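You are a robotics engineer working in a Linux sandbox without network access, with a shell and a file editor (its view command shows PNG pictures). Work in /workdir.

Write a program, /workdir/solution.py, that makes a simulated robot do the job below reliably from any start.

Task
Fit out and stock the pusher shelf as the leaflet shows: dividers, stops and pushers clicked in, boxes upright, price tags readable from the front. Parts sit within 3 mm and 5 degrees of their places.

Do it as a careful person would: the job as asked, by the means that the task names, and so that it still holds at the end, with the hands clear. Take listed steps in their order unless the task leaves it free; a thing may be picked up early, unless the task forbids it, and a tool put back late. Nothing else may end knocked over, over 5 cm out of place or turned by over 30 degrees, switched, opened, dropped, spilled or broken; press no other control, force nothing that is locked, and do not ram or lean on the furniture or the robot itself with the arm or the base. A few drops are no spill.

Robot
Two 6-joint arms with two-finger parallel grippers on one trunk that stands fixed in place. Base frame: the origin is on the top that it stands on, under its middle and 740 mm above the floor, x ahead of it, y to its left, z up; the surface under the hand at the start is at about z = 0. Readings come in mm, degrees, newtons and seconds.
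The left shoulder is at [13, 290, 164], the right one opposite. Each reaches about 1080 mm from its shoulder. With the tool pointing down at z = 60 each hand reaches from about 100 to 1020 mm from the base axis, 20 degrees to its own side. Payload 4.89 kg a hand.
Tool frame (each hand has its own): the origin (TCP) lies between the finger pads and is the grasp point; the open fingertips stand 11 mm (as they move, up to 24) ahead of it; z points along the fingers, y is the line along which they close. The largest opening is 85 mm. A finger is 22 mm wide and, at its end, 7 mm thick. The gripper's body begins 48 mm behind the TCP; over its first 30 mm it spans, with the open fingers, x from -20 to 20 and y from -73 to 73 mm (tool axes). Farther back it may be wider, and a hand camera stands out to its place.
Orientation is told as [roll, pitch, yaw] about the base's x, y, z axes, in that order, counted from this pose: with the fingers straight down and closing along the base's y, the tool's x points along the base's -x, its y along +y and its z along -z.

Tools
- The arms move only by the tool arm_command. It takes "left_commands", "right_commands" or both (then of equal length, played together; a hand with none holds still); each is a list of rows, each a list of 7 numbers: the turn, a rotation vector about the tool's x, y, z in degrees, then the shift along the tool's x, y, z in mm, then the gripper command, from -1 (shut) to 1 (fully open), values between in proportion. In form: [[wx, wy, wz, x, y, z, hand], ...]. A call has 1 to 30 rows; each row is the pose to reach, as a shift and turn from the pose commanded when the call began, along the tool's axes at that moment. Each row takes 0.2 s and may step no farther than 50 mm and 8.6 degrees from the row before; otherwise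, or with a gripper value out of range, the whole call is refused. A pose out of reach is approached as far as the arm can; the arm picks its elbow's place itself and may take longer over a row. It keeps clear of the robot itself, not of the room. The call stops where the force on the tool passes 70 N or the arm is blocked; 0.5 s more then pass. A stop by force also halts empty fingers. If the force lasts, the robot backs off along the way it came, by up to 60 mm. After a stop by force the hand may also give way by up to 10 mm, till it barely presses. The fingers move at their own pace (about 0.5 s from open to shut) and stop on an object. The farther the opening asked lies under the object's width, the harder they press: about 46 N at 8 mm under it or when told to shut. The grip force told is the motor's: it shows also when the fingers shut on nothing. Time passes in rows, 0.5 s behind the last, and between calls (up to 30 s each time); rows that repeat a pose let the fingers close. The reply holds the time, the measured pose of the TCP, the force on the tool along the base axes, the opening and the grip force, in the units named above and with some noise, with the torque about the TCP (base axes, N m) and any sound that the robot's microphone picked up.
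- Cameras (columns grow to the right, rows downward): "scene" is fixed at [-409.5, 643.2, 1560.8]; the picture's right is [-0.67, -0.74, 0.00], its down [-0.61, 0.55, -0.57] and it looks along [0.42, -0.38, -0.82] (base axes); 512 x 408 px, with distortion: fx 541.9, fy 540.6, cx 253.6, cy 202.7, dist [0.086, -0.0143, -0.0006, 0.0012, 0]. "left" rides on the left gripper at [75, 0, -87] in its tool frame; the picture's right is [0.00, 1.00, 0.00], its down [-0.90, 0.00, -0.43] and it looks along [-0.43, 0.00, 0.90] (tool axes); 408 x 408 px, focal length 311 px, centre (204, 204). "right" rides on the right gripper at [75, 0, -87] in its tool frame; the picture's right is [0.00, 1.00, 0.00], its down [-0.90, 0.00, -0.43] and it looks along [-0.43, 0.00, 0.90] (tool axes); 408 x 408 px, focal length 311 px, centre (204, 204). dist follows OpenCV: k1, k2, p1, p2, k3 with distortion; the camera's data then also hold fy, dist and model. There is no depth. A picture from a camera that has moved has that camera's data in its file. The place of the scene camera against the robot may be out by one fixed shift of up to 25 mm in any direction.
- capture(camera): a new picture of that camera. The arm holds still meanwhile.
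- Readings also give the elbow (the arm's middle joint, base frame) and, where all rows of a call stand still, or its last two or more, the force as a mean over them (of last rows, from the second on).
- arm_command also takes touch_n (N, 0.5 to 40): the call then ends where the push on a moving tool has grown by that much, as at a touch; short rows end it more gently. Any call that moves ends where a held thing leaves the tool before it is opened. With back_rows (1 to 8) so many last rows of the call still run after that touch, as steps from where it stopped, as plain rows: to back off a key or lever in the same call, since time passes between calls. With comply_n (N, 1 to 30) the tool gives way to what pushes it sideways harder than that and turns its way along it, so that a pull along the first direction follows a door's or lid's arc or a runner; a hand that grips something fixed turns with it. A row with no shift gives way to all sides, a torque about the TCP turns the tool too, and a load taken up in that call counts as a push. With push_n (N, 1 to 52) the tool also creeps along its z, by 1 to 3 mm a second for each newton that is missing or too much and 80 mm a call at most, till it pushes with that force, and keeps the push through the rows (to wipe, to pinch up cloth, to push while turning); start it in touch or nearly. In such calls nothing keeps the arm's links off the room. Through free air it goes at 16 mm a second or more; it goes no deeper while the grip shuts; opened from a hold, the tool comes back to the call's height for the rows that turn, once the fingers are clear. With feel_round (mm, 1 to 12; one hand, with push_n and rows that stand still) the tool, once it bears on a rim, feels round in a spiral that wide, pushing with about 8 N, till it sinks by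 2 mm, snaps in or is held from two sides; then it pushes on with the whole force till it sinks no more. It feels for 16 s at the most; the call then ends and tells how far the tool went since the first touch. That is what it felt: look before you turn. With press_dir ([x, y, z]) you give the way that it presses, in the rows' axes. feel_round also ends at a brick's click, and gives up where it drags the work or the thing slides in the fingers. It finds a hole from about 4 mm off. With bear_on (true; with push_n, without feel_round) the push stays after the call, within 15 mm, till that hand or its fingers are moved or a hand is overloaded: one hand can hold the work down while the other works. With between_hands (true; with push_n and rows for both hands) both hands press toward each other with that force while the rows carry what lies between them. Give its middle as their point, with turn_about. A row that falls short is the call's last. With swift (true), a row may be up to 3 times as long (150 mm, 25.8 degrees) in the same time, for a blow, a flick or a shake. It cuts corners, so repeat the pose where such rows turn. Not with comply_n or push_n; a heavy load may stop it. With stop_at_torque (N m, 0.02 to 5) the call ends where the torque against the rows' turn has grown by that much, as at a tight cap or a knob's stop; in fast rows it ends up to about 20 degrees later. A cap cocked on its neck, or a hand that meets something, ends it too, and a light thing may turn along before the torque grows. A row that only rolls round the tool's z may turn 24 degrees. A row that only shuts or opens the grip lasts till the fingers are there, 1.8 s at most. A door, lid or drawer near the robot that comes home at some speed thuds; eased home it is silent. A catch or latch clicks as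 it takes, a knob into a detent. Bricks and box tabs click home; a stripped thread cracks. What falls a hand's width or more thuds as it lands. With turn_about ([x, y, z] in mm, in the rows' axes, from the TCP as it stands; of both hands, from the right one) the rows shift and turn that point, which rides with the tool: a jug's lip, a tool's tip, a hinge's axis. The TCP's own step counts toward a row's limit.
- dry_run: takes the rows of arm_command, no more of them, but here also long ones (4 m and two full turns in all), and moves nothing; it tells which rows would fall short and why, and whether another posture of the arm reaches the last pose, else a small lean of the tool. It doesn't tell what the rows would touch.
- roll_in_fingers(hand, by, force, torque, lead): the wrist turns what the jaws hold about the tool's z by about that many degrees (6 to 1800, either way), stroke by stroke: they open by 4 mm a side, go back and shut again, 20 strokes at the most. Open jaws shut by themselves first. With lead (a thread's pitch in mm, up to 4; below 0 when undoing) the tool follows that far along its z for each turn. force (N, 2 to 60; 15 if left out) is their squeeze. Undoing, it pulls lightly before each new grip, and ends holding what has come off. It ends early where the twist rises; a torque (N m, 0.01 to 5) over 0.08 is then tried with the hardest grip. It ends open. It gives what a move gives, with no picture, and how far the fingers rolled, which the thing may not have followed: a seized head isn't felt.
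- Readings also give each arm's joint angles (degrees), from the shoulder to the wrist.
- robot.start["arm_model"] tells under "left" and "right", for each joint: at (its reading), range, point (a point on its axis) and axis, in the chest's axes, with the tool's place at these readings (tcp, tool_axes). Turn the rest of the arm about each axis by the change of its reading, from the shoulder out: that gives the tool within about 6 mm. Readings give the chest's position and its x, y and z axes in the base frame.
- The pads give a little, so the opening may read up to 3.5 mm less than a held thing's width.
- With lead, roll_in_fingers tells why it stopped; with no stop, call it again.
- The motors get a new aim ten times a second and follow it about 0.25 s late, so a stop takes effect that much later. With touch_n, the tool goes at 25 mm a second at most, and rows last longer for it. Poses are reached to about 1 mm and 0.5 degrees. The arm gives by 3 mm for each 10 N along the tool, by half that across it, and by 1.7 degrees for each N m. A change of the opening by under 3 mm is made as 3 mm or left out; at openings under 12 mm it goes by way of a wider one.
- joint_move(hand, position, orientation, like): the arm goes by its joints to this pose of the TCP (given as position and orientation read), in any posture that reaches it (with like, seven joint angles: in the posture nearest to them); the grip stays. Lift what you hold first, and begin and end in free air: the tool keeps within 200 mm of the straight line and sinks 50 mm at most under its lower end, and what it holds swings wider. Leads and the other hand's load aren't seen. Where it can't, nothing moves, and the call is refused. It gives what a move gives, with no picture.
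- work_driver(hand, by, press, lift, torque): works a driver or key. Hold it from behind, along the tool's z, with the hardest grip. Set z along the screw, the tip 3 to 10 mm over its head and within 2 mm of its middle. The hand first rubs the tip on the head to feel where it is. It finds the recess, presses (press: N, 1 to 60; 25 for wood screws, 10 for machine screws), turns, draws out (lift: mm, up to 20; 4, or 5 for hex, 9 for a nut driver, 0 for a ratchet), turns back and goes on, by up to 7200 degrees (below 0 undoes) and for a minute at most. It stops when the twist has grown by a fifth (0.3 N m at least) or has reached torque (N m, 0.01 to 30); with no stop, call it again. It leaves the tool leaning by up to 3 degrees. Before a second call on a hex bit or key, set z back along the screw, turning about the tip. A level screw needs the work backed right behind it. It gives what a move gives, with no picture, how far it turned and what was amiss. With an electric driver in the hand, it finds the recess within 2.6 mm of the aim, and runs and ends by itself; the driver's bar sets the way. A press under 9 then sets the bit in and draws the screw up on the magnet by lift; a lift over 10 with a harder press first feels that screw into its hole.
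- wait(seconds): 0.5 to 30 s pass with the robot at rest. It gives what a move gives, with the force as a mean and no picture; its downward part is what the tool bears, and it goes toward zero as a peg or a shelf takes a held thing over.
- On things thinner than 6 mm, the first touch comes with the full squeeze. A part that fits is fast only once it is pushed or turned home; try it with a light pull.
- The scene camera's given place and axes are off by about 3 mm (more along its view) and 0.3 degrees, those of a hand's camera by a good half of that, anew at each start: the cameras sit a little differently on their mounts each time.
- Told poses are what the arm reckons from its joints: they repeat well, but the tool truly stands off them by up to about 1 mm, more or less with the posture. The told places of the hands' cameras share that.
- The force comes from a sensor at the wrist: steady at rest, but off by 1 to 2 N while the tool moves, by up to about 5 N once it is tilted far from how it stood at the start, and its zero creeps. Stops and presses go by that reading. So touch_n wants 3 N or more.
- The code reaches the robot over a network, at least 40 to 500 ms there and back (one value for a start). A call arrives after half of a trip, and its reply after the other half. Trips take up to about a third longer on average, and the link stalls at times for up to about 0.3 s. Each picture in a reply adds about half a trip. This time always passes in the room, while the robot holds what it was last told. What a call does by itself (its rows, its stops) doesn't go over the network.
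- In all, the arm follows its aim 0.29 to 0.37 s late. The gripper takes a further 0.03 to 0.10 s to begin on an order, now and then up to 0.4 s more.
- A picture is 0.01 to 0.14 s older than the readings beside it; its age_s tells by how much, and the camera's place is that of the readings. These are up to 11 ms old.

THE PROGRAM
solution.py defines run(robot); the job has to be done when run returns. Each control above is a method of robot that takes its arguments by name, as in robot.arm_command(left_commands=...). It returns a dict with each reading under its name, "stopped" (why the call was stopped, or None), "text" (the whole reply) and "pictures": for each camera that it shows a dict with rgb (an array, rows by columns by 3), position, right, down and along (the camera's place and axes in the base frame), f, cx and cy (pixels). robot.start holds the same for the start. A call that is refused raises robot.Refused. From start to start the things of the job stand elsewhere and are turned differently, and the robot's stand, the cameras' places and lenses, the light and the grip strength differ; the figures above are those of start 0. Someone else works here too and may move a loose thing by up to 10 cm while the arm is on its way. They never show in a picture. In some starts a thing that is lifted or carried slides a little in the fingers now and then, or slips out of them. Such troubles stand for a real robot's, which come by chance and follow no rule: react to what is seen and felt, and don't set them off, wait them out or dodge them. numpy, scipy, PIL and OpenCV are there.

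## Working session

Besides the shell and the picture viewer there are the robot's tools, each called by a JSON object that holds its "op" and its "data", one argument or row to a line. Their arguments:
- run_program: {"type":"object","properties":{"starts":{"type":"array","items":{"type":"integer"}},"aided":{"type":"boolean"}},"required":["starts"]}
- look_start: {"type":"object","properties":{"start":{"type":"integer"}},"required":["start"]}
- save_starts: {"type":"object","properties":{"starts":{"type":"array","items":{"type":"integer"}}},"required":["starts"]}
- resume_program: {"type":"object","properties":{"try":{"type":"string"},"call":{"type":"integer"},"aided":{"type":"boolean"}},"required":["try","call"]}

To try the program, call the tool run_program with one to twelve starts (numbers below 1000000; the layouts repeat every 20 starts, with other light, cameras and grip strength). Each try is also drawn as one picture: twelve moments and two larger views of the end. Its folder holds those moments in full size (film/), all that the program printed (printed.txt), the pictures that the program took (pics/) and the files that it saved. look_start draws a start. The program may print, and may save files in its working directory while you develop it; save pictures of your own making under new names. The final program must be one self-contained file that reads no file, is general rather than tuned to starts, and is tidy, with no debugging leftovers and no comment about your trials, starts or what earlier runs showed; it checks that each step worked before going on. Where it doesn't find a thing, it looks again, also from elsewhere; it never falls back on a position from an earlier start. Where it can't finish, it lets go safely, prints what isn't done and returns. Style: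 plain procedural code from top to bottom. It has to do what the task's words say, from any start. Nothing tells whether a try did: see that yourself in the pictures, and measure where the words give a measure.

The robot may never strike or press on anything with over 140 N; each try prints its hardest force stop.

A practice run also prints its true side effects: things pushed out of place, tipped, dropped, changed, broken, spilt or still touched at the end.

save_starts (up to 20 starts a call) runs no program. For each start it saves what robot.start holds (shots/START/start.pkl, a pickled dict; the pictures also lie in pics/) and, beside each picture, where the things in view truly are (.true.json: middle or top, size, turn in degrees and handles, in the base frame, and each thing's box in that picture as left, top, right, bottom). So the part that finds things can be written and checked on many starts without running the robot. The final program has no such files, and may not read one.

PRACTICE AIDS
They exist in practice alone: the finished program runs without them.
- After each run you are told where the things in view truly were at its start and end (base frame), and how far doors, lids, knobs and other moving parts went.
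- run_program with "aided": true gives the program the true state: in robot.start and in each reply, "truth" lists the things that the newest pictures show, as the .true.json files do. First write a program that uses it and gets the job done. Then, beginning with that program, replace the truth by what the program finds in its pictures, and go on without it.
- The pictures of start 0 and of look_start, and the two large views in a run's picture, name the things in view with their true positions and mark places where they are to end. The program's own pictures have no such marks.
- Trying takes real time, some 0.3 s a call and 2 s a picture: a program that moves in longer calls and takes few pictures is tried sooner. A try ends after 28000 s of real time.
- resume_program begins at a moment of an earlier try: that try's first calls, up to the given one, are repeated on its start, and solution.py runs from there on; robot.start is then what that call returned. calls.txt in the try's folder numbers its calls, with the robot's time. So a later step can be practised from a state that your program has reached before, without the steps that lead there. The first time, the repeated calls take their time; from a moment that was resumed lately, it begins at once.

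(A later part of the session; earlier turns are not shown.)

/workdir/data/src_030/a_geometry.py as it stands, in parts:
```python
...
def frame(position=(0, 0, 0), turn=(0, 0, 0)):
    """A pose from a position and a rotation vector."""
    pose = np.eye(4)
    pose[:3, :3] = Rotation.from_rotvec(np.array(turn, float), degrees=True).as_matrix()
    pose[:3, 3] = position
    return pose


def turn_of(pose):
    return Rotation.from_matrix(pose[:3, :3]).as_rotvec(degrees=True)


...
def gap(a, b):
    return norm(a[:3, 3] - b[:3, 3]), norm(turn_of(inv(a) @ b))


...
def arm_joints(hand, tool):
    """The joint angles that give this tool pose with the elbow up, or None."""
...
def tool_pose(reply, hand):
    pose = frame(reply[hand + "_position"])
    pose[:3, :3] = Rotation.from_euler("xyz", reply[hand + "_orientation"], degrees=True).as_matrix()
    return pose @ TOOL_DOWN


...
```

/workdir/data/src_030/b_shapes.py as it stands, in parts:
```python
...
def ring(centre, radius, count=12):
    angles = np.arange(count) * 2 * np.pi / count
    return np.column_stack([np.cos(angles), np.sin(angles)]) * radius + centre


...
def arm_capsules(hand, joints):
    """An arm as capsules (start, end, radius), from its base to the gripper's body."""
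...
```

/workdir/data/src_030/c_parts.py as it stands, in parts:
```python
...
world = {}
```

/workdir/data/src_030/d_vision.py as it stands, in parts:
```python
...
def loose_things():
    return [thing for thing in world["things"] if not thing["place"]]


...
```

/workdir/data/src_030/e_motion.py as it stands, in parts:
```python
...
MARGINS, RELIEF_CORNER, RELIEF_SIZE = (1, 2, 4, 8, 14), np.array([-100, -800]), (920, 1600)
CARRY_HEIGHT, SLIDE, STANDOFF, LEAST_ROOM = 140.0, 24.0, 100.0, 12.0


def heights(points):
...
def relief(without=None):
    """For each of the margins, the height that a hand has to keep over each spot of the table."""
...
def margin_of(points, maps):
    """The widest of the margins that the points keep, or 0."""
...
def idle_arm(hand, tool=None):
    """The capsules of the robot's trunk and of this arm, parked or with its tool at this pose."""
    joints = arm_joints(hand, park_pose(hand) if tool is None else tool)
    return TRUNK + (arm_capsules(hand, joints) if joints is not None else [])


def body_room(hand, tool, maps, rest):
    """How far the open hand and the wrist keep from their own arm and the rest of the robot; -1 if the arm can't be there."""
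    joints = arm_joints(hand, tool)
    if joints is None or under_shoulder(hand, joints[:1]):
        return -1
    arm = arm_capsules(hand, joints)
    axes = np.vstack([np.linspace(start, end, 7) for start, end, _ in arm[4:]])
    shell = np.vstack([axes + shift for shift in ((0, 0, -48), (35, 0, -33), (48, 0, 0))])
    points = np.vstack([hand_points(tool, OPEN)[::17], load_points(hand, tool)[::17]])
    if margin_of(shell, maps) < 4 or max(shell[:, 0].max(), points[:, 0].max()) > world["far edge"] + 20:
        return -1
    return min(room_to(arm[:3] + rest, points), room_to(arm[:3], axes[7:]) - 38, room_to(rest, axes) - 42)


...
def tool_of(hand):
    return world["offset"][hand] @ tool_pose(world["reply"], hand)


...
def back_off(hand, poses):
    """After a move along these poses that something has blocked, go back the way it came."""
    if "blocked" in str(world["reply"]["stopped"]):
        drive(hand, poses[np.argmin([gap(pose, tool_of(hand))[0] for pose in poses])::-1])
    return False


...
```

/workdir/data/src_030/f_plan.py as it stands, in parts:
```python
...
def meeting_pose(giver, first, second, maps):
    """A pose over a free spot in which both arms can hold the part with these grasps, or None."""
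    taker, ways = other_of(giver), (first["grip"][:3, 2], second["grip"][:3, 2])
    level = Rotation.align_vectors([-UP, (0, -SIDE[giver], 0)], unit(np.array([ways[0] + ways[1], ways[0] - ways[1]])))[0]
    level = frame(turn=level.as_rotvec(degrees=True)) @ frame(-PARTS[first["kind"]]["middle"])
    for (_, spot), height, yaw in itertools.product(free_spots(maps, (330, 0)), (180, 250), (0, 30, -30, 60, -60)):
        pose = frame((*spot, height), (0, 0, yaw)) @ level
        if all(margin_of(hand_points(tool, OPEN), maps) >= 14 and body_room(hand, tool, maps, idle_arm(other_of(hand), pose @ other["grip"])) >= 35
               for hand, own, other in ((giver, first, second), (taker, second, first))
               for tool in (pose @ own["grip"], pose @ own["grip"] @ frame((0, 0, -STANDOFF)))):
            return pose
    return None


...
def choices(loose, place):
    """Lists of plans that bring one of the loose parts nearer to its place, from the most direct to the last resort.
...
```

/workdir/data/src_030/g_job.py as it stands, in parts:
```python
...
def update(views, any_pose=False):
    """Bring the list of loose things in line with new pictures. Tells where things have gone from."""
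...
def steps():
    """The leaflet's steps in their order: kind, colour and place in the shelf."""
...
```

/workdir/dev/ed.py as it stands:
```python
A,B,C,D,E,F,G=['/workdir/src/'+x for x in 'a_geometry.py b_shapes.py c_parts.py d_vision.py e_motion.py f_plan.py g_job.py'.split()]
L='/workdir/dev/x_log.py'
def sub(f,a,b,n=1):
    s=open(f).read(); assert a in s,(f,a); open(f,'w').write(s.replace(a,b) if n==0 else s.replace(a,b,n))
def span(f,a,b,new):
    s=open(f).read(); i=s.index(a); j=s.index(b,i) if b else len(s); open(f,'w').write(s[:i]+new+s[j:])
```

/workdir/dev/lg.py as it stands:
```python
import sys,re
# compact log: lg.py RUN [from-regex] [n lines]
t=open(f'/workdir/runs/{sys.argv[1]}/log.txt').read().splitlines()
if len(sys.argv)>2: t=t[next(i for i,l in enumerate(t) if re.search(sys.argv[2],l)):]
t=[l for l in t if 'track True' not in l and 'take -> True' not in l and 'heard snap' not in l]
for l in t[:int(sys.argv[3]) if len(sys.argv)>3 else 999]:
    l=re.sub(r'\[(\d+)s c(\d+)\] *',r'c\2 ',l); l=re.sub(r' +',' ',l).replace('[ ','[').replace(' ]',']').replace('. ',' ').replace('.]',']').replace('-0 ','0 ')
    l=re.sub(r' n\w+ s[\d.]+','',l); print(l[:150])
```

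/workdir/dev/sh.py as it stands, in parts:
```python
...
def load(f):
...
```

```bash
cd /workdir && sed -n 895,925p runs/030_start65/moves.txt | cut -c1-300; grep -n blocked runs/024_start4/moves.txt runs/026_start62/moves.txt | cut -c1-400; ls runs/030_start65 runs/030_start65/film; sed -n 900,903p runs/030_start65/calls.txt | cut -c1-300
```

```text
895 1291.6 left 4 [-0.07, 0.18, -0.18, 4.97, 0.04, 38.6, 0.18] {'touch_n': 7} -> [634.5, 280.1, 34.3] [0.2, -6.4, -10.5] F [0.2, 1.3, 0.7] T [-0.17, 0.03, -0.03] o 50.5 0.0 None 
896 1292.7 left 1 [0.0, 0.0, -0.0, 0.0, 0.0, -0.0, -0.34] {} -> [634.5, 280.1, 34.5] [0.2, -6.4, -10.5] F [-0.6, 1.0, 2.1] T [-0.11, -0.02, -0.01] o 38.0 42.6 None 
897 1294.1 left 3 [0.0, -0.0, -0.0, -1.8, 0.04, -15.9, -0.34] {} -> [634.0, 280.2, 49.8] [0.2, -6.4, -10.5] F [0.0, 0.7, 0.9] T [-0.11, 0.02, -0.02] o 38.0 42.8 None 
898 1295.8 left 5 [0.18, -0.2, 0.06, -17.1, 0.14, -137.82, -0.34] {} -> [635.4, 280.1, 189.2] [-0.3, -6.6, -10.4] F [0.7, 1.0, 0.6] T [-0.14, 0.11, -0.03] o 38.0 43.1 None 
899 dry_run every row is in reach
900 1301.5 left 21 [33.09, -36.28, 38.82, 7.0, -358.6, -85.73, -0.34] {} -> [552.4, -69.5, 273.8] [-16.9, -49.4, -46.7] F [-2.2, -0.5, -0.7] T [-0.04, -0.15, 0.27] o 38.0 42.4 None 
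901 1303.8 left 7 [21.17, -16.95, 24.18, 81.86, -179.33, 125.32, -0.34] {} -> [409.5, -206.1, 178.0] [-1.0, -70.1, -87.7] F [-3.6, -1.2, -0.6] T [-0.06, -0.08, 0.48] o 38.0 42.9 None stopped in row 7 (left hand): the arm was blocked (forearm on something outside); the commanded pose is now the measu
902 1304.8 left 21 [-53.54, 54.44, -74.88, 43.84, 28.2, -548.25, -0.34] {} -> [406.5, -208.4, 181.3] [1.6, -70.9, -90.4] F [-2.6, -2.1, 1.0] T [0.09, -0.03, 0.34] o 38.0 43.1 None stopped in row 3 (left hand): the arm was blocked (forearm on something outside); the commanded pose is now the measured
903 dry_run every row is in reach
904 1309.5 left 18 [-57.73, 50.91, -72.88, 158.9, -13.99, -483.9, -0.34] {} -> [381.8, 300.8, 187.0] [-0.1, -6.3, 0.1] F [0.1, 0.5, 1.0] T [-0.07, 0.03, -0.01] o 38.0 42.5 None 
905 1311.1 left 4 [-0.05, -0.05, 0.03, 13.32, -0.05, 123.13, -0.34] {} -> [381.9, 300.8, 63.1] [-0.1, -6.3, 0.1] F [0.6, 0.4, 1.1] T [-0.05, 0.12, 0.01] o 38.0 42.4 None 
906 1312.7 left 3 [-0.05, -0.05, 0.03, 1.93, -0.14, 20.31, -0.34] {'touch_n': 4} -> [382.2, 301.0, 43.1] [-0.1, -6.3, 0.1] F [-0.2, 0.4, 1.2] T [-0.07, -0.02, 0.0] o 38.0 42.7 None 
907 1314.6 left 5 [-0.05, -0.05, 0.03, 0.97, -0.25, 10.36, -0.34] {'touch_n': 4} -> [383.1, 300.4, 34.6] [-0.1, -6.4, 0.1] F [0.2, 0.0, 1.4] T [0.0, -0.02, -0.02] o 38.0 42.2 None stopped in row 5 (left hand): the force on the tool changed by as much as was asked; the commanded pose now lies on the 
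908 1315.9 left 1 [0.0, -0.0, 0.0, 0.0, 0.0, -0.0, 0.13] {} -> [383.1, 300.4, 34.6] [-0.1, -6.4, 0.1] F [-0.1, 0.5, 0.8] T [-0.07, 0.0, -0.01] o 47.5 0.2 None 
909 1317.9 left 6 [-0.09, 0.0, 0.05, -17.24, -0.27, -153.74, 0.13] {} -> [382.3, 300.2, 188.8] [-0.1, -6.4, 0.1] F [0.7, 0.4, 0.8] T [-0.06, 0.11, -0.03] o 47.5 0.0 None 
910 dry_run every row is in reach
911 1325.7 left 2 [-0.05, -0.23, 0.03, -0.01, 0.19, 0.14, 1.0] {} -> [382.6, 300.1, 188.6] [0.4, -6.4, 0.0] F [1.0, 0.5, 1.2] T [-0.07, 0.15, -0.02] o 85.1 0.0 None 
912 capture 
913 1327.4 left 4 [0.2, -0.12, -0.02, 13.11, -0.21, 115.35, 1.0] {} -> [382.5, 300.2, 73.2] [-0.1, -6.8, 0.1] F [-0.2, 1.0, 0.8] T [-0.14, -0.03, 0.0] o 85.1 0.0 None 
914 capture 
915 1328.9 left 1 [0.0, 0.0, 0.0, 0.0, -0.0, -0.0, 0.18] {} -> [382.5, 300.3, 73.3] [-0.1, -6.9, 0.1] F [-0.5, 1.2, 1.0] T [-0.17, -0.05, -0.01] o 50.5 0.0 None 
916 1329.9 left 1 [-0.02, 0.18, 0.44, -1.01, 0.88, 0.57, 0.18] {} -> [384.2, 301.1, 72.6] [-0.1, -6.9, -0.4] F [0.0, 1.2, 2.0] T [-0.18, 0.03, -0.04] o 50.5 0.0 None 
917 1332.2 left 4 [-0.05, 0.13, -0.02, 4.85, 0.08, 38.41, 0.18] {'touch_n': 7} -> [383.8, 300.9, 33.8] [-0.1, -6.4, -0.4] F [-0.1, 0.3, 1.2] T [-0.04, 0.0, -0.01] o 50.5 0.0 None 
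918 1333.3 left 1 [0.0, -0.0, 0.0, 0.0, 0.0, 0.0, -0.34] {} -> [383.7, 300.9, 33.8] [-0.1, -6.4, -0.4] F [0.0, 0.2, 1.6] T [0.0, 0.03, 0.0] o 38.0 43.0 None 
919 1334.6 left 3 [-0.0, 0.0, -0.0, -1.8, -0.02, -15.9, -0.34] {} -> [384.1, 301.1, 49.8] [-0.1, -6.3, -0.4] F [-0.2, 0.8, 1.1] T [-0.12, 0.0, -0.03] o 38.0 43.1 None 
920 1336.3 left 5 [-0.14, -0.25, -0.44, -14.29, -0.77, -138.37, -0.34] {} -> [382.2, 300.7, 188.8] [0.4, -6.6, 0.0] F [-0.1, 0.3, 0.5] T [-0.05, 0.01, -0.02] o 38.0 42.7 None 
921 dry_run every row is in reach
922 1342.4 left 18 [59.06, -50.23, 73.15, -15.05, -512.13, 20.71, -0.34] {} -> [410.4, -208.5, 195.5] [1.7, -71.4, -89.8] F [-2.7, -2.0, -1.0] T [-0.09, -0.03, 0.36] o 38.0 42.5 None stopped in row 18 (left hand): the arm was blocked (forearm on something outside); the commanded pose is now the meas
923 1346.7 left 18 [-57.89, 51.51, -71.91, 168.71, -11.9, -481.04, -0.34] {} -> [381.9, 300.4, 189.5] [0.0, -6.5, 0.2] F [1.2, -0.1, 0.8] T [0.02, 0.18, 0.01] o 38.0 42.9 None 
924 dry_run every row is in reach
925 1348.2 left 2 [0.11, 0.16, 0.06, -0.67, -0.01, 0.46, -0.34] {} -> [382.4, 300.4, 188.8] [0.0, -6.6, 0.2] F [0.0, 0.5, 1.4] T [-0.06, 0.04, 0.01] o 38.0 43.0 None 
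runs/024_start4/moves.txt:406:406 750.4 right 16 [-15.38, -96.11, -22.95, -287.44, 355.9, -81.25, -0.01] {} -> [389.1, 266.7, 196.8] [-0.2, -79.9, 59.1] F [-2.7, -4.8, -0.8] T [0.18, 0.01, -0.02] o 52.0 37.6 pop stopped in row 16 (right hand): the arm was blocked (forearm on something outside); the commanded pose is now the measured one
runs/026_start62/moves.txt:159:159 258.9 right 4 [0.08, -0.0, 0.12, -14.56, -0.65, 115.07, 1.0] {} -> [325.4, -391.2, 114.9] [0.3, 7.8, 24.7] F [-0.3, -0.3, -0.7] T [0.03, -0.05, 0.03] o 85.1 0.1 None stopped in row 4 (right hand): the arm was blocked; the commanded pose is now the measured one
runs/026_start62/moves.txt:170:170 274.5 right 4 [-0.01, -0.05, -0.06, 4.78, -0.29, 38.47, 0.51] {'touch_n': 7} -> [324.8, -390.6, 42.4] [0.0, -7.4, -155.7] F [-0.1, 0.4, -0.2] T [-0.07, -0.02, 0.04] o 64.0 0.1 None stopped in row 4 (right hand): the arm was blocked; the commanded pose is now the measured one
runs/030_start65:
001_survey.pkl
002_search.pkl
003_slid.pkl
004_search.pkl
005_slid.pkl
006_search.pkl
007_track.pkl
008_slid.pkl
009_sits.pkl
calls.txt
film
film.png
log.txt
moves.txt
pics
printed.txt
solution.py

runs/030_start65/film:
00_0s.png
01_54s.png
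02_89s.png
03_156s.png
04_257s.png
05_357s.png
06_546s.png
07_718s.png
08_892s.png
09_1102s.png
10_1288s.png
11_1532s.png
900 1301.5 s arm_command
901 1303.8 s arm_command
902 1304.8 s arm_command
903 1305.2 s dry_run
```

```bash
cd /workdir && export OMP_NUM_THREADS=1 OPENBLAS_NUM_THREADS=1 && cat dev/build.py && cat > dev/t50.py <<'E'
import sys,glob,pickle
exec(''.join(open(f).read() for f in sorted(glob.glob('/workdir/src/*.py'))))
np.set_printoptions(precision=1,suppress=True)
w=pickle.load(open(sorted(glob.glob('/workdir/runs/030_start65/*sits.pkl'))[0],'rb'))[0]; world.update(w)
print(world['leaflet'][:3,3],turn_of(world['leaflet']),world['far edge'])
for p,o in (([409.5,-206.1,178.0],[-1.0,-70.1,-87.7]),([410.4,-208.5,195.5],[1.7,-71.4,-89.8])):
    t=tool_pose({'left_position':p,'left_orientation':o},'left'); j=arm_joints('left',t); print(j)
    for c in arm_capsules('left',j): print(c)
    print(body_room('left',t,relief(),idle_arm('right')))
E
python3 dev/t50.py
```

```text
import glob,sys
s=''.join(open(f).read() for f in sorted(glob.glob('/workdir/src/*.py')))
for f in sys.argv[1:]: s+='\n\n'+open('/workdir/dev/'+f).read()
open('/workdir/solution.py','w').write(s); compile(s,'solution.py','exec'); print(len(s.splitlines()),'lines')
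[588. -44.   0.] [ 0.  0. 12.] 672.0
[ 34.4  35.9 112.1 206.2  40.2 -25. ]
(array([ 60., 420.,   0.]), array([ 60., 420.,  60.]), 72)
(array([ 60., 420., 164.]), array([-18. , 306.2, 164. ]), 52)
(array([-18. , 306.2, 164. ]), array([187.8, 165.1, 508.1]), 60)
(array([187.8, 165.1, 508.1]), array([265.8, 279. , 508.1]), 60)
(array([265.8, 279. , 508.1]), array([436.8, 161.8, 175.4]), 42)
(array([445.3, 174.1, 175.4]), array([361.1,  51.2, 175.4]), 42)
(array([352.4,  57.2, 158.4]), array([404.6,  21.4, 260.4]), 42)
(array([404.1,  43. , 268.2]), array([ 407.5, -112.1,  212. ]), 42)
243.85745242711045
[ 34.6  34.9 111.6 207.1  40.5 -23.8]
(array([ 60., 420.,   0.]), array([ 60., 420.,  60.]), 72)
(array([ 60., 420., 164.]), array([-18.4, 306.4, 164. ]), 52)
(array([-18.4, 306.4, 164. ]), array([181.8, 168.2, 512.5]), 60)
(array([181.8, 168.2, 512.5]), array([260.2, 281.8, 512.5]), 60)
(array([260.2, 281.8, 512.5]), array([438.1, 158.9, 185.6]), 42)
(array([446.7, 171.3, 185.6]), array([362. ,  48.6, 185.6]), 42)
(array([353.9,  54.2, 168.1]), array([402.4,  20.7, 272.7]), 42)
(array([401.7,  42.5, 280. ]), array([ 407.1, -113.8,  227.4]), 42)
242.71060991866318
```

```bash
cd /workdir && export OMP_NUM_THREADS=1 OPENBLAS_NUM_THREADS=1 && cat > /tmp/e.py <<'E'
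exec(open('/workdir/dev/ed.py').read())
sub(E,'''CARRY_HEIGHT, SLIDE, STANDOFF, LEAST_ROOM = 140.0, 24.0, 100.0, 12.0
''','''CARRY_HEIGHT, SLIDE, STANDOFF, LEAST_ROOM = 140.0, 24.0, 100.0, 12.0
WRIST_UNDERSIDE = np.array([(*spot, -depth) for depth, radius in ((54, 12), (44, 32), (26, 47), (0, 54)) for spot in ring((0, 0), radius)])
''')
sub(E,'''    shell = np.vstack([axes + shift for shift in ((0, 0, -48), (35, 0, -33), (48, 0, 0))])
''','''    shell = (axes[:21, None] + WRIST_UNDERSIDE).reshape(-1, 3)
''')
sub(E,'''    if margin_of(shell, maps) < 4 or''','''    if margin_of(shell, maps) < 14 or''')
sub(E,'''poses[np.argmin([gap(pose, tool_of(hand))[0] for pose in poses])::-1])''','''poses[np.argmin([gap(pose, tool_of(hand))[0] for pose in poses[1:]])::-1])''')
sub(F,'''(180, 250), (0, 30''','''(190, 250, 310), (0, 30''')
E
python3 /tmp/e.py && python3 dev/t50.py | grep -v array
cat > dev/t51.py <<'E'
import sys,glob,pickle,time
src=sys.argv[1]
exec(''.join(open(f).read() for f in sorted(glob.glob(src+'/*.py'))))
np.set_printoptions(precision=1,suppress=True)
seen=set()
for f in sorted(glob.glob('/workdir/runs/030*/001_survey.pkl')+glob.glob('/workdir/runs/02[56]*/001_survey.pkl')):
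    s=int(f.split('start')[1].split('/')[0])%20
    if s in seen: continue
    seen.add(s); world.clear(); world.update(pickle.load(open(f,'rb'))[0]); world.update(tried=[],refused=[],failed=[])
    out=[]; t0=time.time()
    for kind,colour,place in steps():
        loose=[t for t in loose_things() if (t['kind'],t['colour'])==(kind,colour)]
        if not loose: out.append('none'); continue
        p=None
        for k,plans in enumerate(choices(loose,place)):
            p=next(iter(plans),None)
            if p: break
        out.append(f"{k}{p['to'][0]}{p['cost']:.1f}" if p else 'NO')
        t=p['thing'] if p and any(p['thing'] is x for x in loose) else loose[0]
        t['place']=place; t['pose']=world['shelf']@frame(place)
    print(s,' '.join(out),f'{time.time()-t0:.0f}s',flush=True)
E
(python3 dev/t51.py data/src_030 > /tmp/old.txt &  python3 dev/t51.py src > /tmp/new.txt; wait); paste -d'\n' /tmp/old.txt /tmp/new.txt
```

```text
[588. -44.   0.] [ 0.  0. 12.] 672.0
[ 34.4  35.9 112.1 206.2  40.2 -25. ]
-1
[ 34.6  34.9 111.6 207.1  40.5 -23.8]
-1
3 2s0.8 2s0.8 2s0.8 2s0.9 2s4.9 2s2.7 2s3.9 2s1.1 2s2.1 4h2.7 2s0.7 2s0.7 2s0.7 2s1.5 2s2.0 2s3.2 2s2.1 2s2.1 2s4.3 35s
3 2s0.8 2s0.8 2s0.8 2s0.9 2s4.9 2s2.7 2s3.9 2s1.1 2s2.1 4h2.7 2s0.7 2s0.7 2s0.7 2s1.5 2s2.0 2s3.2 2s2.1 2s2.1 2s4.3 43s
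4 2s0.8 2s0.8 2s0.9 2s1.1 2s3.9 2s2.1 2s2.6 2s1.1 2s2.3 3t8.3 2s0.7 2s0.7 2s0.7 2s1.5 2s1.5 2s3.3 2s2.1 2s2.1 2s4.6 14s
4 2s0.8 2s0.8 2s0.9 2s1.1 2s3.9 2s2.1 2s2.6 2s1.1 2s2.3 3t8.3 2s0.7 2s0.7 2s0.7 2s1.5 2s1.5 2s3.3 2s2.1 2s2.1 2s4.6 15s
6 2s0.8 2s0.8 2s1.0 2s1.2 2s7.4 2s1.9 2s4.0 2s1.1 2s1.1 2s3.6 2s0.7 2s0.7 2s0.7 2s1.5 2s1.5 2s3.2 2s2.1 2s2.2 2s7.2 13s
6 2s0.8 2s0.8 2s1.0 2s1.2 2s7.4 2s1.9 2s4.0 2s1.1 2s1.1 2s3.6 2s0.7 2s0.7 2s0.7 2s1.5 2s1.5 2s3.2 2s2.1 2s2.2 2s7.2 14s
7 2s0.8 2s0.8 2s5.4 4h4.7 3t5.3 2s4.0 2s5.0 2s1.2 4h2.7 4h5.2 2s0.7 2s0.7 2s0.7 2s1.5 2s1.5 2s3.3 2s2.1 2s2.3 2s4.6 50s
7 2s0.8 2s0.8 2s5.4 4h4.7 3t5.3 2s4.0 2s5.0 2s1.2 4h2.7 4h5.2 2s0.7 2s0.7 2s0.7 2s1.5 2s1.5 2s3.3 2s2.1 2s2.3 2s4.6 64s
8 2s0.8 2s0.8 2s0.8 4h4.7 2s8.5 2s2.6 2s6.9 2s1.1 2s1.4 4h5.6 2s0.7 2s0.7 2s0.7 2s1.5 2s1.5 2s3.3 2s2.1 2s2.2 2s2.4 19s
8 2s0.8 2s0.8 2s0.8 4h4.7 2s8.5 2s2.6 2s6.9 2s1.1 2s1.4 4h5.6 2s0.7 2s0.7 2s0.7 2s1.5 2s1.5 2s3.3 2s2.1 2s2.2 2s2.4 21s
9 2s0.8 2s0.8 2s1.3 6t5.1 2s1.6 2s1.5 2s4.0 2s1.1 2s2.3 4h6.0 2s0.7 2s0.7 2s0.7 2s1.5 2s1.5 2s3.3 2s2.1 2s2.1 2s6.1 16s
9 2s0.8 2s0.8 2s1.3 6t5.1 2s1.6 2s1.5 2s4.0 2s1.1 2s2.3 4h6.0 2s0.7 2s0.7 2s0.7 2s1.5 2s1.5 2s3.3 2s2.1 2s2.1 2s6.1 16s
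11 2s0.8 2s0.8 2s1.1 2s1.9 2s3.9 2s2.1 2s4.1 2s1.1 2s1.1 2s14.1 2s0.7 2s0.7 2s0.7 2s1.5 2s1.5 2s3.2 2s2.1 2s2.2 3t4.9 13s
11 2s0.8 2s0.8 2s1.1 2s1.9 2s3.9 2s2.1 2s4.1 2s1.1 2s1.1 2s14.1 2s0.7 2s0.7 2s0.7 2s1.5 2s1.5 2s3.2 2s2.1 2s2.2 3t4.9 13s
15 2s1.0 2s0.8 2s0.8 4h4.7 2s5.2 2s2.6 2s5.4 2s1.2 2s1.6 4h2.7 2s0.7 2s0.7 2s0.7 2s1.5 2s1.5 2s3.3 2s2.5 2s6.3 3t5.1 27s
15 2s1.0 2s0.8 2s0.8 4h4.7 2s5.2 2s2.6 2s5.4 2s1.2 2s1.6 4h2.7 2s0.7 2s0.7 2s0.7 2s1.5 2s1.5 2s3.3 2s2.5 2s6.3 3t5.1 34s
17 2s0.8 2s0.9 2s1.0 2s0.8 2s3.9 2s2.6 2s4.3 2s1.1 2s2.5 2s3.6 2s0.7 2s0.7 2s0.7 2s1.5 2s1.5 2s3.2 2s2.1 2s2.1 2s4.6 12s
17 2s0.8 2s0.9 2s1.0 2s0.8 2s3.9 2s2.6 2s4.3 2s1.1 2s2.5 2s3.6 2s0.7 2s0.7 2s0.7 2s1.5 2s1.5 2s3.2 2s2.1 2s2.1 2s4.6 12s
18 2s0.8 2s0.8 2s0.8 2s0.8 2s3.9 2s1.7 2s4.0 2s1.1 4h2.7 4h4.4 2s0.7 2s0.7 2s0.7 2s1.4 2s1.4 2s3.3 2s2.1 2s2.2 3t4.8 28s
18 2s0.8 2s0.8 2s0.8 2s0.8 2s3.9 2s1.7 2s4.0 2s1.1 4h2.7 4h4.4 2s0.7 2s0.7 2s0.7 2s1.4 2s1.4 2s3.3 2s2.1 2s2.2 3t4.8 33s
5 2s0.8 2s0.8 2s0.8 2s0.9 2s6.2 2s1.5 2s2.6 2s1.1 4h5.8 4h9.6 2s0.7 2s0.7 2s0.7 2s1.5 2s1.5 2s3.2 2s2.1 2s2.1 4h5.7 33s
5 2s0.8 2s0.8 2s0.8 2s0.9 2s6.2 2s1.5 2s2.6 2s1.1 4h5.8 4h9.6 2s0.7 2s0.7 2s0.7 2s1.5 2s1.5 2s3.2 2s2.1 2s2.1 4h5.7 33s
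10 2s0.8 2s0.8 2s0.8 2s0.8 3t5.3 2s2.6 2s4.8 2s1.1 2s1.4 4h2.9 2s0.7 2s0.7 2s0.7 2s1.5 2s1.5 2s3.2 2s2.1 2s2.1 3t5.5 26s
10 2s0.8 2s0.8 2s0.8 2s0.8 3t5.3 2s2.6 2s4.8 2s1.1 2s1.4 4h2.9 2s0.7 2s0.7 2s0.7 2s1.5 2s1.5 2s3.2 2s2.1 2s2.1 3t5.5 32s
12 2s0.8 2s0.8 2s0.8 2s0.8 2s7.3 2s1.5 2s4.0 2s1.1 2s1.4 2s3.8 2s0.7 2s0.7 2s0.7 2s1.5 2s1.5 2s3.2 2s2.1 2s2.4 2s4.7 11s
12 2s0.8 2s0.8 2s0.8 2s0.8 2s7.3 2s1.5 2s4.0 2s1.1 2s1.4 2s3.8 2s0.7 2s0.7 2s0.7 2s1.5 2s1.5 2s3.2 2s2.1 2s2.4 2s4.7 13s
13 2s0.8 2s0.8 2s0.9 2s1.6 2s4.0 2s2.3 2s2.3 2s1.1 2s5.6 4h2.7 2s0.7 2s0.7 2s0.7 2s1.5 2s1.5 2s3.2 2s2.1 3t5.1 4h6.5 28s
13 2s0.8 2s0.8 2s0.9 2s1.6 2s4.0 2s2.3 2s2.3 2s1.1 2s5.6 4h2.7 2s0.7 2s0.7 2s0.7 2s1.5 2s1.5 2s3.2 2s2.1 3t5.1 4h6.5 33s
14 2s0.8 2s0.8 2s0.8 2s0.8 2s3.9 2s1.9 2s4.0 2s1.1 2s2.3 2s6.0 2s0.7 2s0.7 2s0.7 2s1.5 2s1.5 2s3.2 2s2.1 2s4.6 3t5.1 12s
14 2s0.8 2s0.8 2s0.8 2s0.8 2s3.9 2s1.9 2s4.0 2s1.1 2s2.3 2s6.0 2s0.7 2s0.7 2s0.7 2s1.5 2s1.5 2s3.2 2s2.1 2s4.6 3t5.1 13s
16 2s0.8 2s0.8 2s0.9 2s0.9 2s2.7 2s1.5 2s3.4 2s1.1 3t8.2 4h5.8 2s0.7 2s0.7 2s0.7 2s1.5 2s1.5 2s3.2 2s2.1 2s2.3 3t8.5 21s
16 2s0.8 2s0.8 2s0.9 2s0.9 2s2.7 2s1.5 2s3.4 2s1.1 3t8.2 4h5.8 2s0.7 2s0.7 2s0.7 2s1.5 2s1.5 2s3.2 2s2.1 2s2.3 3t8.5 22s
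19 2s0.8 2s0.8 4h4.7 4h5.2 2s1.6 2s1.9 2s5.5 2s1.1 2s1.2 2s3.7 2s0.7 2s0.7 2s0.7 2s1.5 2s1.5 2s3.2 2s2.1 2s2.4 3t5.4 16s
19 2s0.8 2s0.8 4h4.7 4h5.2 2s1.6 2s1.9 2s5.5 2s1.1 2s1.2 2s3.7 2s0.7 2s0.7 2s0.7 2s1.5 2s1.5 2s3.2 2s2.1 2s2.4 3t5.4 16s
0 2s0.8 2s0.8 2s0.9 2s1.6 2s4.1 2s1.5 2s1.5 2s1.1 2s1.1 2s3.9 2s0.7 2s0.7 2s0.7 2s1.5 2s1.5 2s3.2 2s2.1 2s2.1 3t4.8 12s
0 2s0.8 2s0.8 2s0.9 2s1.6 2s4.1 2s1.5 2s1.5 2s1.1 2s1.1 2s3.9 2s0.7 2s0.7 2s0.7 2s1.5 2s1.5 2s3.2 2s2.1 2s2.1 3t4.8 12s
1 2s0.8 2s0.8 2s0.8 2s0.8 2s4.6 2s2.6 2s4.0 2s1.1 2s1.1 2s1.2 2s0.7 2s0.8 2s0.7 2s1.5 2s1.5 2s3.3 2s2.1 2s3.3 4h5.8 16s
1 2s0.8 2s0.8 2s0.8 2s0.8 2s4.6 2s2.6 2s4.0 2s1.1 2s1.1 2s1.2 2s0.7 2s0.8 2s0.7 2s1.5 2s1.5 2s3.3 2s2.1 2s3.3 4h5.8 15s
2 2s0.8 2s0.8 2s0.9 2s1.4 2s1.9 2s2.6 2s3.4 2s1.1 2s1.1 2s13.2 2s0.7 2s0.7 2s0.7 2s1.4 2s1.5 2s5.8 2s2.1 2s2.1 2s4.3 13s
2 2s0.8 2s0.8 2s0.9 2s1.4 2s1.9 2s2.6 2s3.4 2s1.1 2s1.1 2s13.2 2s0.7 2s0.7 2s0.7 2s1.4 2s1.5 2s5.8 2s2.1 2s2.1 2s4.3 13s
```

```bash
cd /workdir && python3 dev/lg.py 030_start73 | grep -v "sits True\|it sank" | cut -c1-200 | head -120
```

```text
c77 survey 19 [4, 7, 6] [323.68 51 28] -0.02 [324.6 50.9 28.1]
c77 FILL divider white (26, -108.0, -6.0) real 220
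c79 take left>shelf white divider (324.5,300.3,27.0) yaw 86.0 tilt 0 w3 open15 tilt 0->0 tip[0 0 24] way1 cost 0.8
c93 lower 3.5 [-2.8, 1.2, 0.3]
c94 click True [-0.9 0.7 -0.3] [0.1 0.2 -0] [-11.6, 14.6, 47.0]
c96 FILL divider white (26, -36.0, -6.0) real 296
c98 take left>shelf white divider (416.9,279.1,27.0) yaw -93.1 tilt 0 w3 open15 tilt 0->0 tip[0 0 24] way1 cost 0.8
c112 lower 3.5 [-1.6, 0.3, 0.5]
c113 click True [0.3 -0.6 -0] [0 0.1 -0] [-11.2, 9.6, 48.4]
c115 FILL divider white (26, 36.0, -6.0) real 348
c117 take left>shelf white divider (99.2,181.1,27.0) yaw -122.6 tilt 0 w3 open15 tilt 7->8 tip[-2.6 0 24.2] way1 cost 0.9
 stopped: stopped in row 4 (left hand): the held thing left the tool; the commanded pose is now the measured one
c128 find_lost [('divider', 2)]
c141 search 2 4 2s ['white divider (100.0,180.0,27.0) yaw -122.5 tilt 0 ']
c141 take -> False 85.1 0.1
c144 take left>shelf white divider (100.0,180.0,27.0) yaw -122.5 tilt 0 w3 open15 tilt 8->8 tip[-2.6 0 24.2] way1 cost 0.9
 heard thud
 stopped: stopped in row 5 (left hand): the held thing left the tool; the commanded pose is now the measured one
c155 find_lost [('divider', 2)]
c168 search 3 4 2s ['white divider (64.0,203.3,5.2) yaw 56.4 tilt 98 ']
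c168 take -> False 85.1 0.1
c171 take left>shelf white divider (223.3,268.6,27.0) yaw -126.2 tilt 0 w3 open15 tilt 8->8 tip[0.1 0 43] way1 cost 1.5
c185 lower 3.7 [-2.7, 0.6, 0.4]
c186 click True [0.8 -0.4 -0.2] [-0.1 -0.2 0.1] [-14.6, 7.3, 45.6]
c188 FILL divider white (26, 108.0, -6.0) real 515
c190 take left>hand white divider (64.0,203.3,5.2) yaw 56.4 tilt 98 w7 open19 tilt 8->45 tip[-55 -3.5 3.5] way1 cost 6.9
c201 hand_over False
 heard thud
c203 find_lost [('divider', 2)]
c221 search 4 5 2s ['white divider (397.4,259.4,5.2) yaw 166.5 tilt 98 ']
c224 take left>hand white divider (397.4,259.4,5.2) yaw 166.5 tilt 98 w7 open19 tilt 8->45 tip[-55 -3.5 3.5] way1 cost 4.7
c240 has_slid 0 [-0.5 0.5 -0] [0 0 -0] 95 0.7 True 5 
c248 hand_over True
c253 lower 1.2 [0.3, 0.4, 1.8]
c254 click True [0.3 -0.9 -0.5] [-0.1 0 -0.1] [-7.8, -8.7, 47.3]
c256 FILL tag red (-91, 72.0, -6.0) real 719
c261 take left>shelf red tag (140.4,-264.6,8.0) yaw -7.9 tilt 0 w30 open42 tilt 0->0 tip[0 0 8.5] way1 cost 4.0
c275 lower 3.2 [-0.6, 0.5, 1.5]
c276 click False [-0.2 -0.2 3.2] [0.4 0 0.3] [-2.7, 0.5, 11.9]
c282 take left>shelf red tag (232.7,123.0,30.0) yaw -0.0 tilt 0 w52 open64 tilt 0->0 tip[0 0 8.5] way1 cost 1.4
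c296 lower 8.2 [-0.9, 0.4, 0.6]
c298 click False [0.4 0.9 4.1] [-0.1 -2 -1.8] [-0.4, -7.5, 10.5]
c305 take left>shelf red tag (232.7,123.0,30.0) yaw -0.0 tilt 0 w52 open64 tilt 0->0 tip[0 0 8.5] way1 cost 1.4
c319 lower 0.2 [-1.0, 0.7, 0.9]
c323 FILL tag blue (-91, 0.0, -6.0) real 944
c328 take right>shelf blue tag (141.2,-49.4,8.0) yaw 9.6 tilt 0 w52 open64 tilt 0->0 tip[0 0 10] way1 cost 2.3
c342 lower 8.1 [0.1, 0.2, 0.1]
c344 click False [-0.2 0.9 3.8] [0 0.9 1.4] [-5.5, -4.9, 12.4]
c353 take left>shelf blue tag (232.7,51.0,30.0) yaw -0.0 tilt 0 w30 open42 tilt 0->0 tip[0 0 8.5] way1 cost 1.5
c367 lower 0.1 [-0.9, 0.4, 0.9]
c371 FILL tag green (-91, -72.0, -6.0) real 1076
c375 take right>shelf green tag (249.9,-151.1,8.0) yaw -19.9 tilt 0 w52 open64 tilt 0->0 tip[0 0 10] way1 cost 2.3
c378 search None 1 0s ['green tag (219.8,-174.9,8.0) yaw -20.2 tilt 0 ']
c378 track False green tag (249.9,-150.8,8.0) yaw -19.9 tilt 0 6
c380 take -> False 84.7 0.2
c382 take right>shelf green tag (219.8,-174.9,8.0) yaw -20.2 tilt 0 w52 open64 tilt 0->0 tip[0 0 10] way1 cost 2.3
c383 search None 1 0s ['green tag (209.2,-184.0,8.0) yaw -20.1 tilt 0 ']
c383 track False green tag (219.8,-174.9,8.0) yaw -20.2 tilt 0 7
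c383 take -> False 84.7 0.0
c386 take right>shelf green tag (209.2,-184.0,8.0) yaw -20.1 tilt 0 w52 open64 tilt 8->8 tip[-0.1 0 10] way1 cost 2.4
c400 lower 4.1 [-0.6, 0.0, -0.5]
c402 click False [0.4 1.2 0.5] [-0.2 -0.6 0.7] [-1.2, -1.3, 9.8]
c417 FILL stop orange (-46, 72.0, -6.0) real 1211
c421 take left>shelf orange stop (517.6,376.8,18.0) yaw 66.1 tilt 0 w4 open16 tilt 7->8 tip[0 -2 10.1] way1 cost 1.2
c435 lower 3.8 [-0.8, 1.5, -0.4]
c436 click True [0 0.7 0.2] [0.2 -0.2 0] [-10.2, 10.4, 48.0]
c438 FILL stop orange (-46, 0.0, -6.0) real 1271
c442 take left>shelf orange stop (176.6,522.0,18.0) yaw 102.9 tilt 0 w4 open16 tilt 22->23 tip[0 1 22.7] way1 cost 3.9
c458 lower 8.1 [0.4, 1.1, 0.6]
c459 click True [0 -2 2.8] [-0.3 -0.2 -0.1] [0.7, 0.7, 1.7]
c461 FILL stop orange (-46, -72.0, -6.0) real 1351
c463 take left>hand orange stop (319.7,539.7,5.6) yaw -105.7 tilt 101 w46 open58 tilt 4->52 tip[4.3 0 11.2] way1 cost 2.7
c479 has_slid 0 [1.1 0 -0.9] [0 -0.1 -0] 21 1.0 True 8 
c487 hand_over True
c492 lower 5.2 [-0.1, 0.2, 0.9]
c493 click True [-0.8 1.5 0.8] [0.3 0 0.1] [0.8, 1.0, 2.3]
c495 FILL box red (-27, 72.0, 0) real 1495
c497 take right>shelf red box (395.6,-251.4,45.0) yaw 11.6 tilt 0 w30 open42 tilt 0->0 tip[0 0 55.5] way1 cost 0.7
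c512 lower 0.3 [0.6, 0.2, 0.2]
c516 FILL box green (-27, -72.0, 0) real 1549
c518 take right>shelf green box (307.2,-200.7,45.0) yaw -8.8 tilt 0 w30 open42 tilt 0->0 tip[0 0 55.5] way1 cost 0.7
c533 lower 0.3 [0.3, 0.6, 3.3]
c537 FILL box blue (-27, 0.0, 0) real 1598
c539 take right>shelf blue box (362.8,-371.6,45.0) yaw -36.2 tilt 0 w30 open42 tilt 0->0 tip[0 0 55.5] way1 cost 0.7
c554 lower 0.3 [0.3, 0.2, 0.5]
c558 FILL box red (6, 72.0, 0) real 1654
c560 take right>shelf red box (154.4,-168.4,45.0) yaw -39.5 tilt 0 w56 open68 tilt 0->0 tip[0 0 55.5] way1 cost 1.5
c575 lower 0.5 [0.4, 0.5, 0.6]
c579 FILL box green (6, -72.0, 0) real 1711
c582 take right>shelf green box (391.9,-143.2,45.0) yaw -178.2 tilt 0 w56 open68 tilt 0->0 tip[0 0 55.5] way1 cost 1.5
c586 find_lost [('box', 6)]
c599 search 9 5 1s ['green box (391.2,-142.1,45.0) yaw 1.0 tilt 0 ']
c599 track False green box (391.1,-142.2,45.0) yaw -179.4 tilt 0 10
c600 take -> False 85.1 0.0
c603 take right>shelf green box (391.2,-142.1,45.0) yaw 1.0 tilt 0 w56 open68 tilt 0->0 tip[0 0 55.5] way1 cost 1.5
c618 lower 0.3 [-0.6, -0.1, 0.4]
c622 FILL box blue (6, 0.0, 0) real 1819
c625 take right>shelf blue box (298.9,-291.6,45.0) yaw 166.9 tilt 0 w56 open68 tilt 0->0 tip[0 0 81.5] way1 cost 3.2
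c640 lower 0.8 [0.2, 0.2, 0.9]
c655 FILL pusher black (47, 72.0, -6.0) real 1909
c659 take left>shelf black pusher (300.4,436.0,33.0) yaw -0.3 tilt 0 w18 open30 tilt 8->8 tip[1.7 0 19.5] way1 cost 2.2
c673 lower 1.5 [-0.2, -0.2, 1.1]
c674 click True [0 0.6 -0.1] [0.2 0.5 -0.1] [-11.5, 8.5, 49.4]
c676 FILL pusher black (47, 0.0, -6.0) real 1995
c679 take left>table black pusher (417.8,437.3,18.0) yaw -177.1 tilt 90 w18 open30 tilt 45->45 tip[-5.2 0 18.8] way1 cost 5.1
c688 put_on_table [350 320 0]
c694 lower 2.3 [1.1, -0.4, -0.2]
c698 take left>shelf black pusher (350.0,320.0,33.0) yaw 0.0 tilt 0 w18 open30 tilt 8->8 tip[1.9 0 21] way1 cost 2.3
c712 lower 1.4 [-0.7, -0.2, 1.3]
c713 click True [0.6 0.6 -1.9] [0 0.2 -0.2] [-11.3, 7.0, 46.6]
c715 FILL pusher black (47, -72.0, -6.0) real 2108
c717 take left>hand black pusher (235.6,427.5,18.0) yaw -81.2 tilt 90 w38 open50 tilt 45->60 tip[4.2 0 9.8] way1 cost 6.5
c733 has_slid 0 [-0.9 0 1.2] [0 0 0] 110 0.96 True 11 
c742 hand_over True
 heard thud
 stopped: stopped in row 10 (right hand): the held thing left the tool; the commanded pose is now the measured one
c746 find_lost [('pusher', 3)]
c758 search 12 4 2s ['black pusher (73.5,-115.8,18.0) yaw 12.9 tilt 90 ']
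c770 take right>hand black pusher (73.5,-115.8,18.0) yaw 12.9 tilt 90 w38 open50 tilt 15->45 tip[5 0 8.3] way1 cost 5.6
c785 has_slid 0 [0.7 0 0.9] [0 0.4 -0] 99 0.85 True 13 
```

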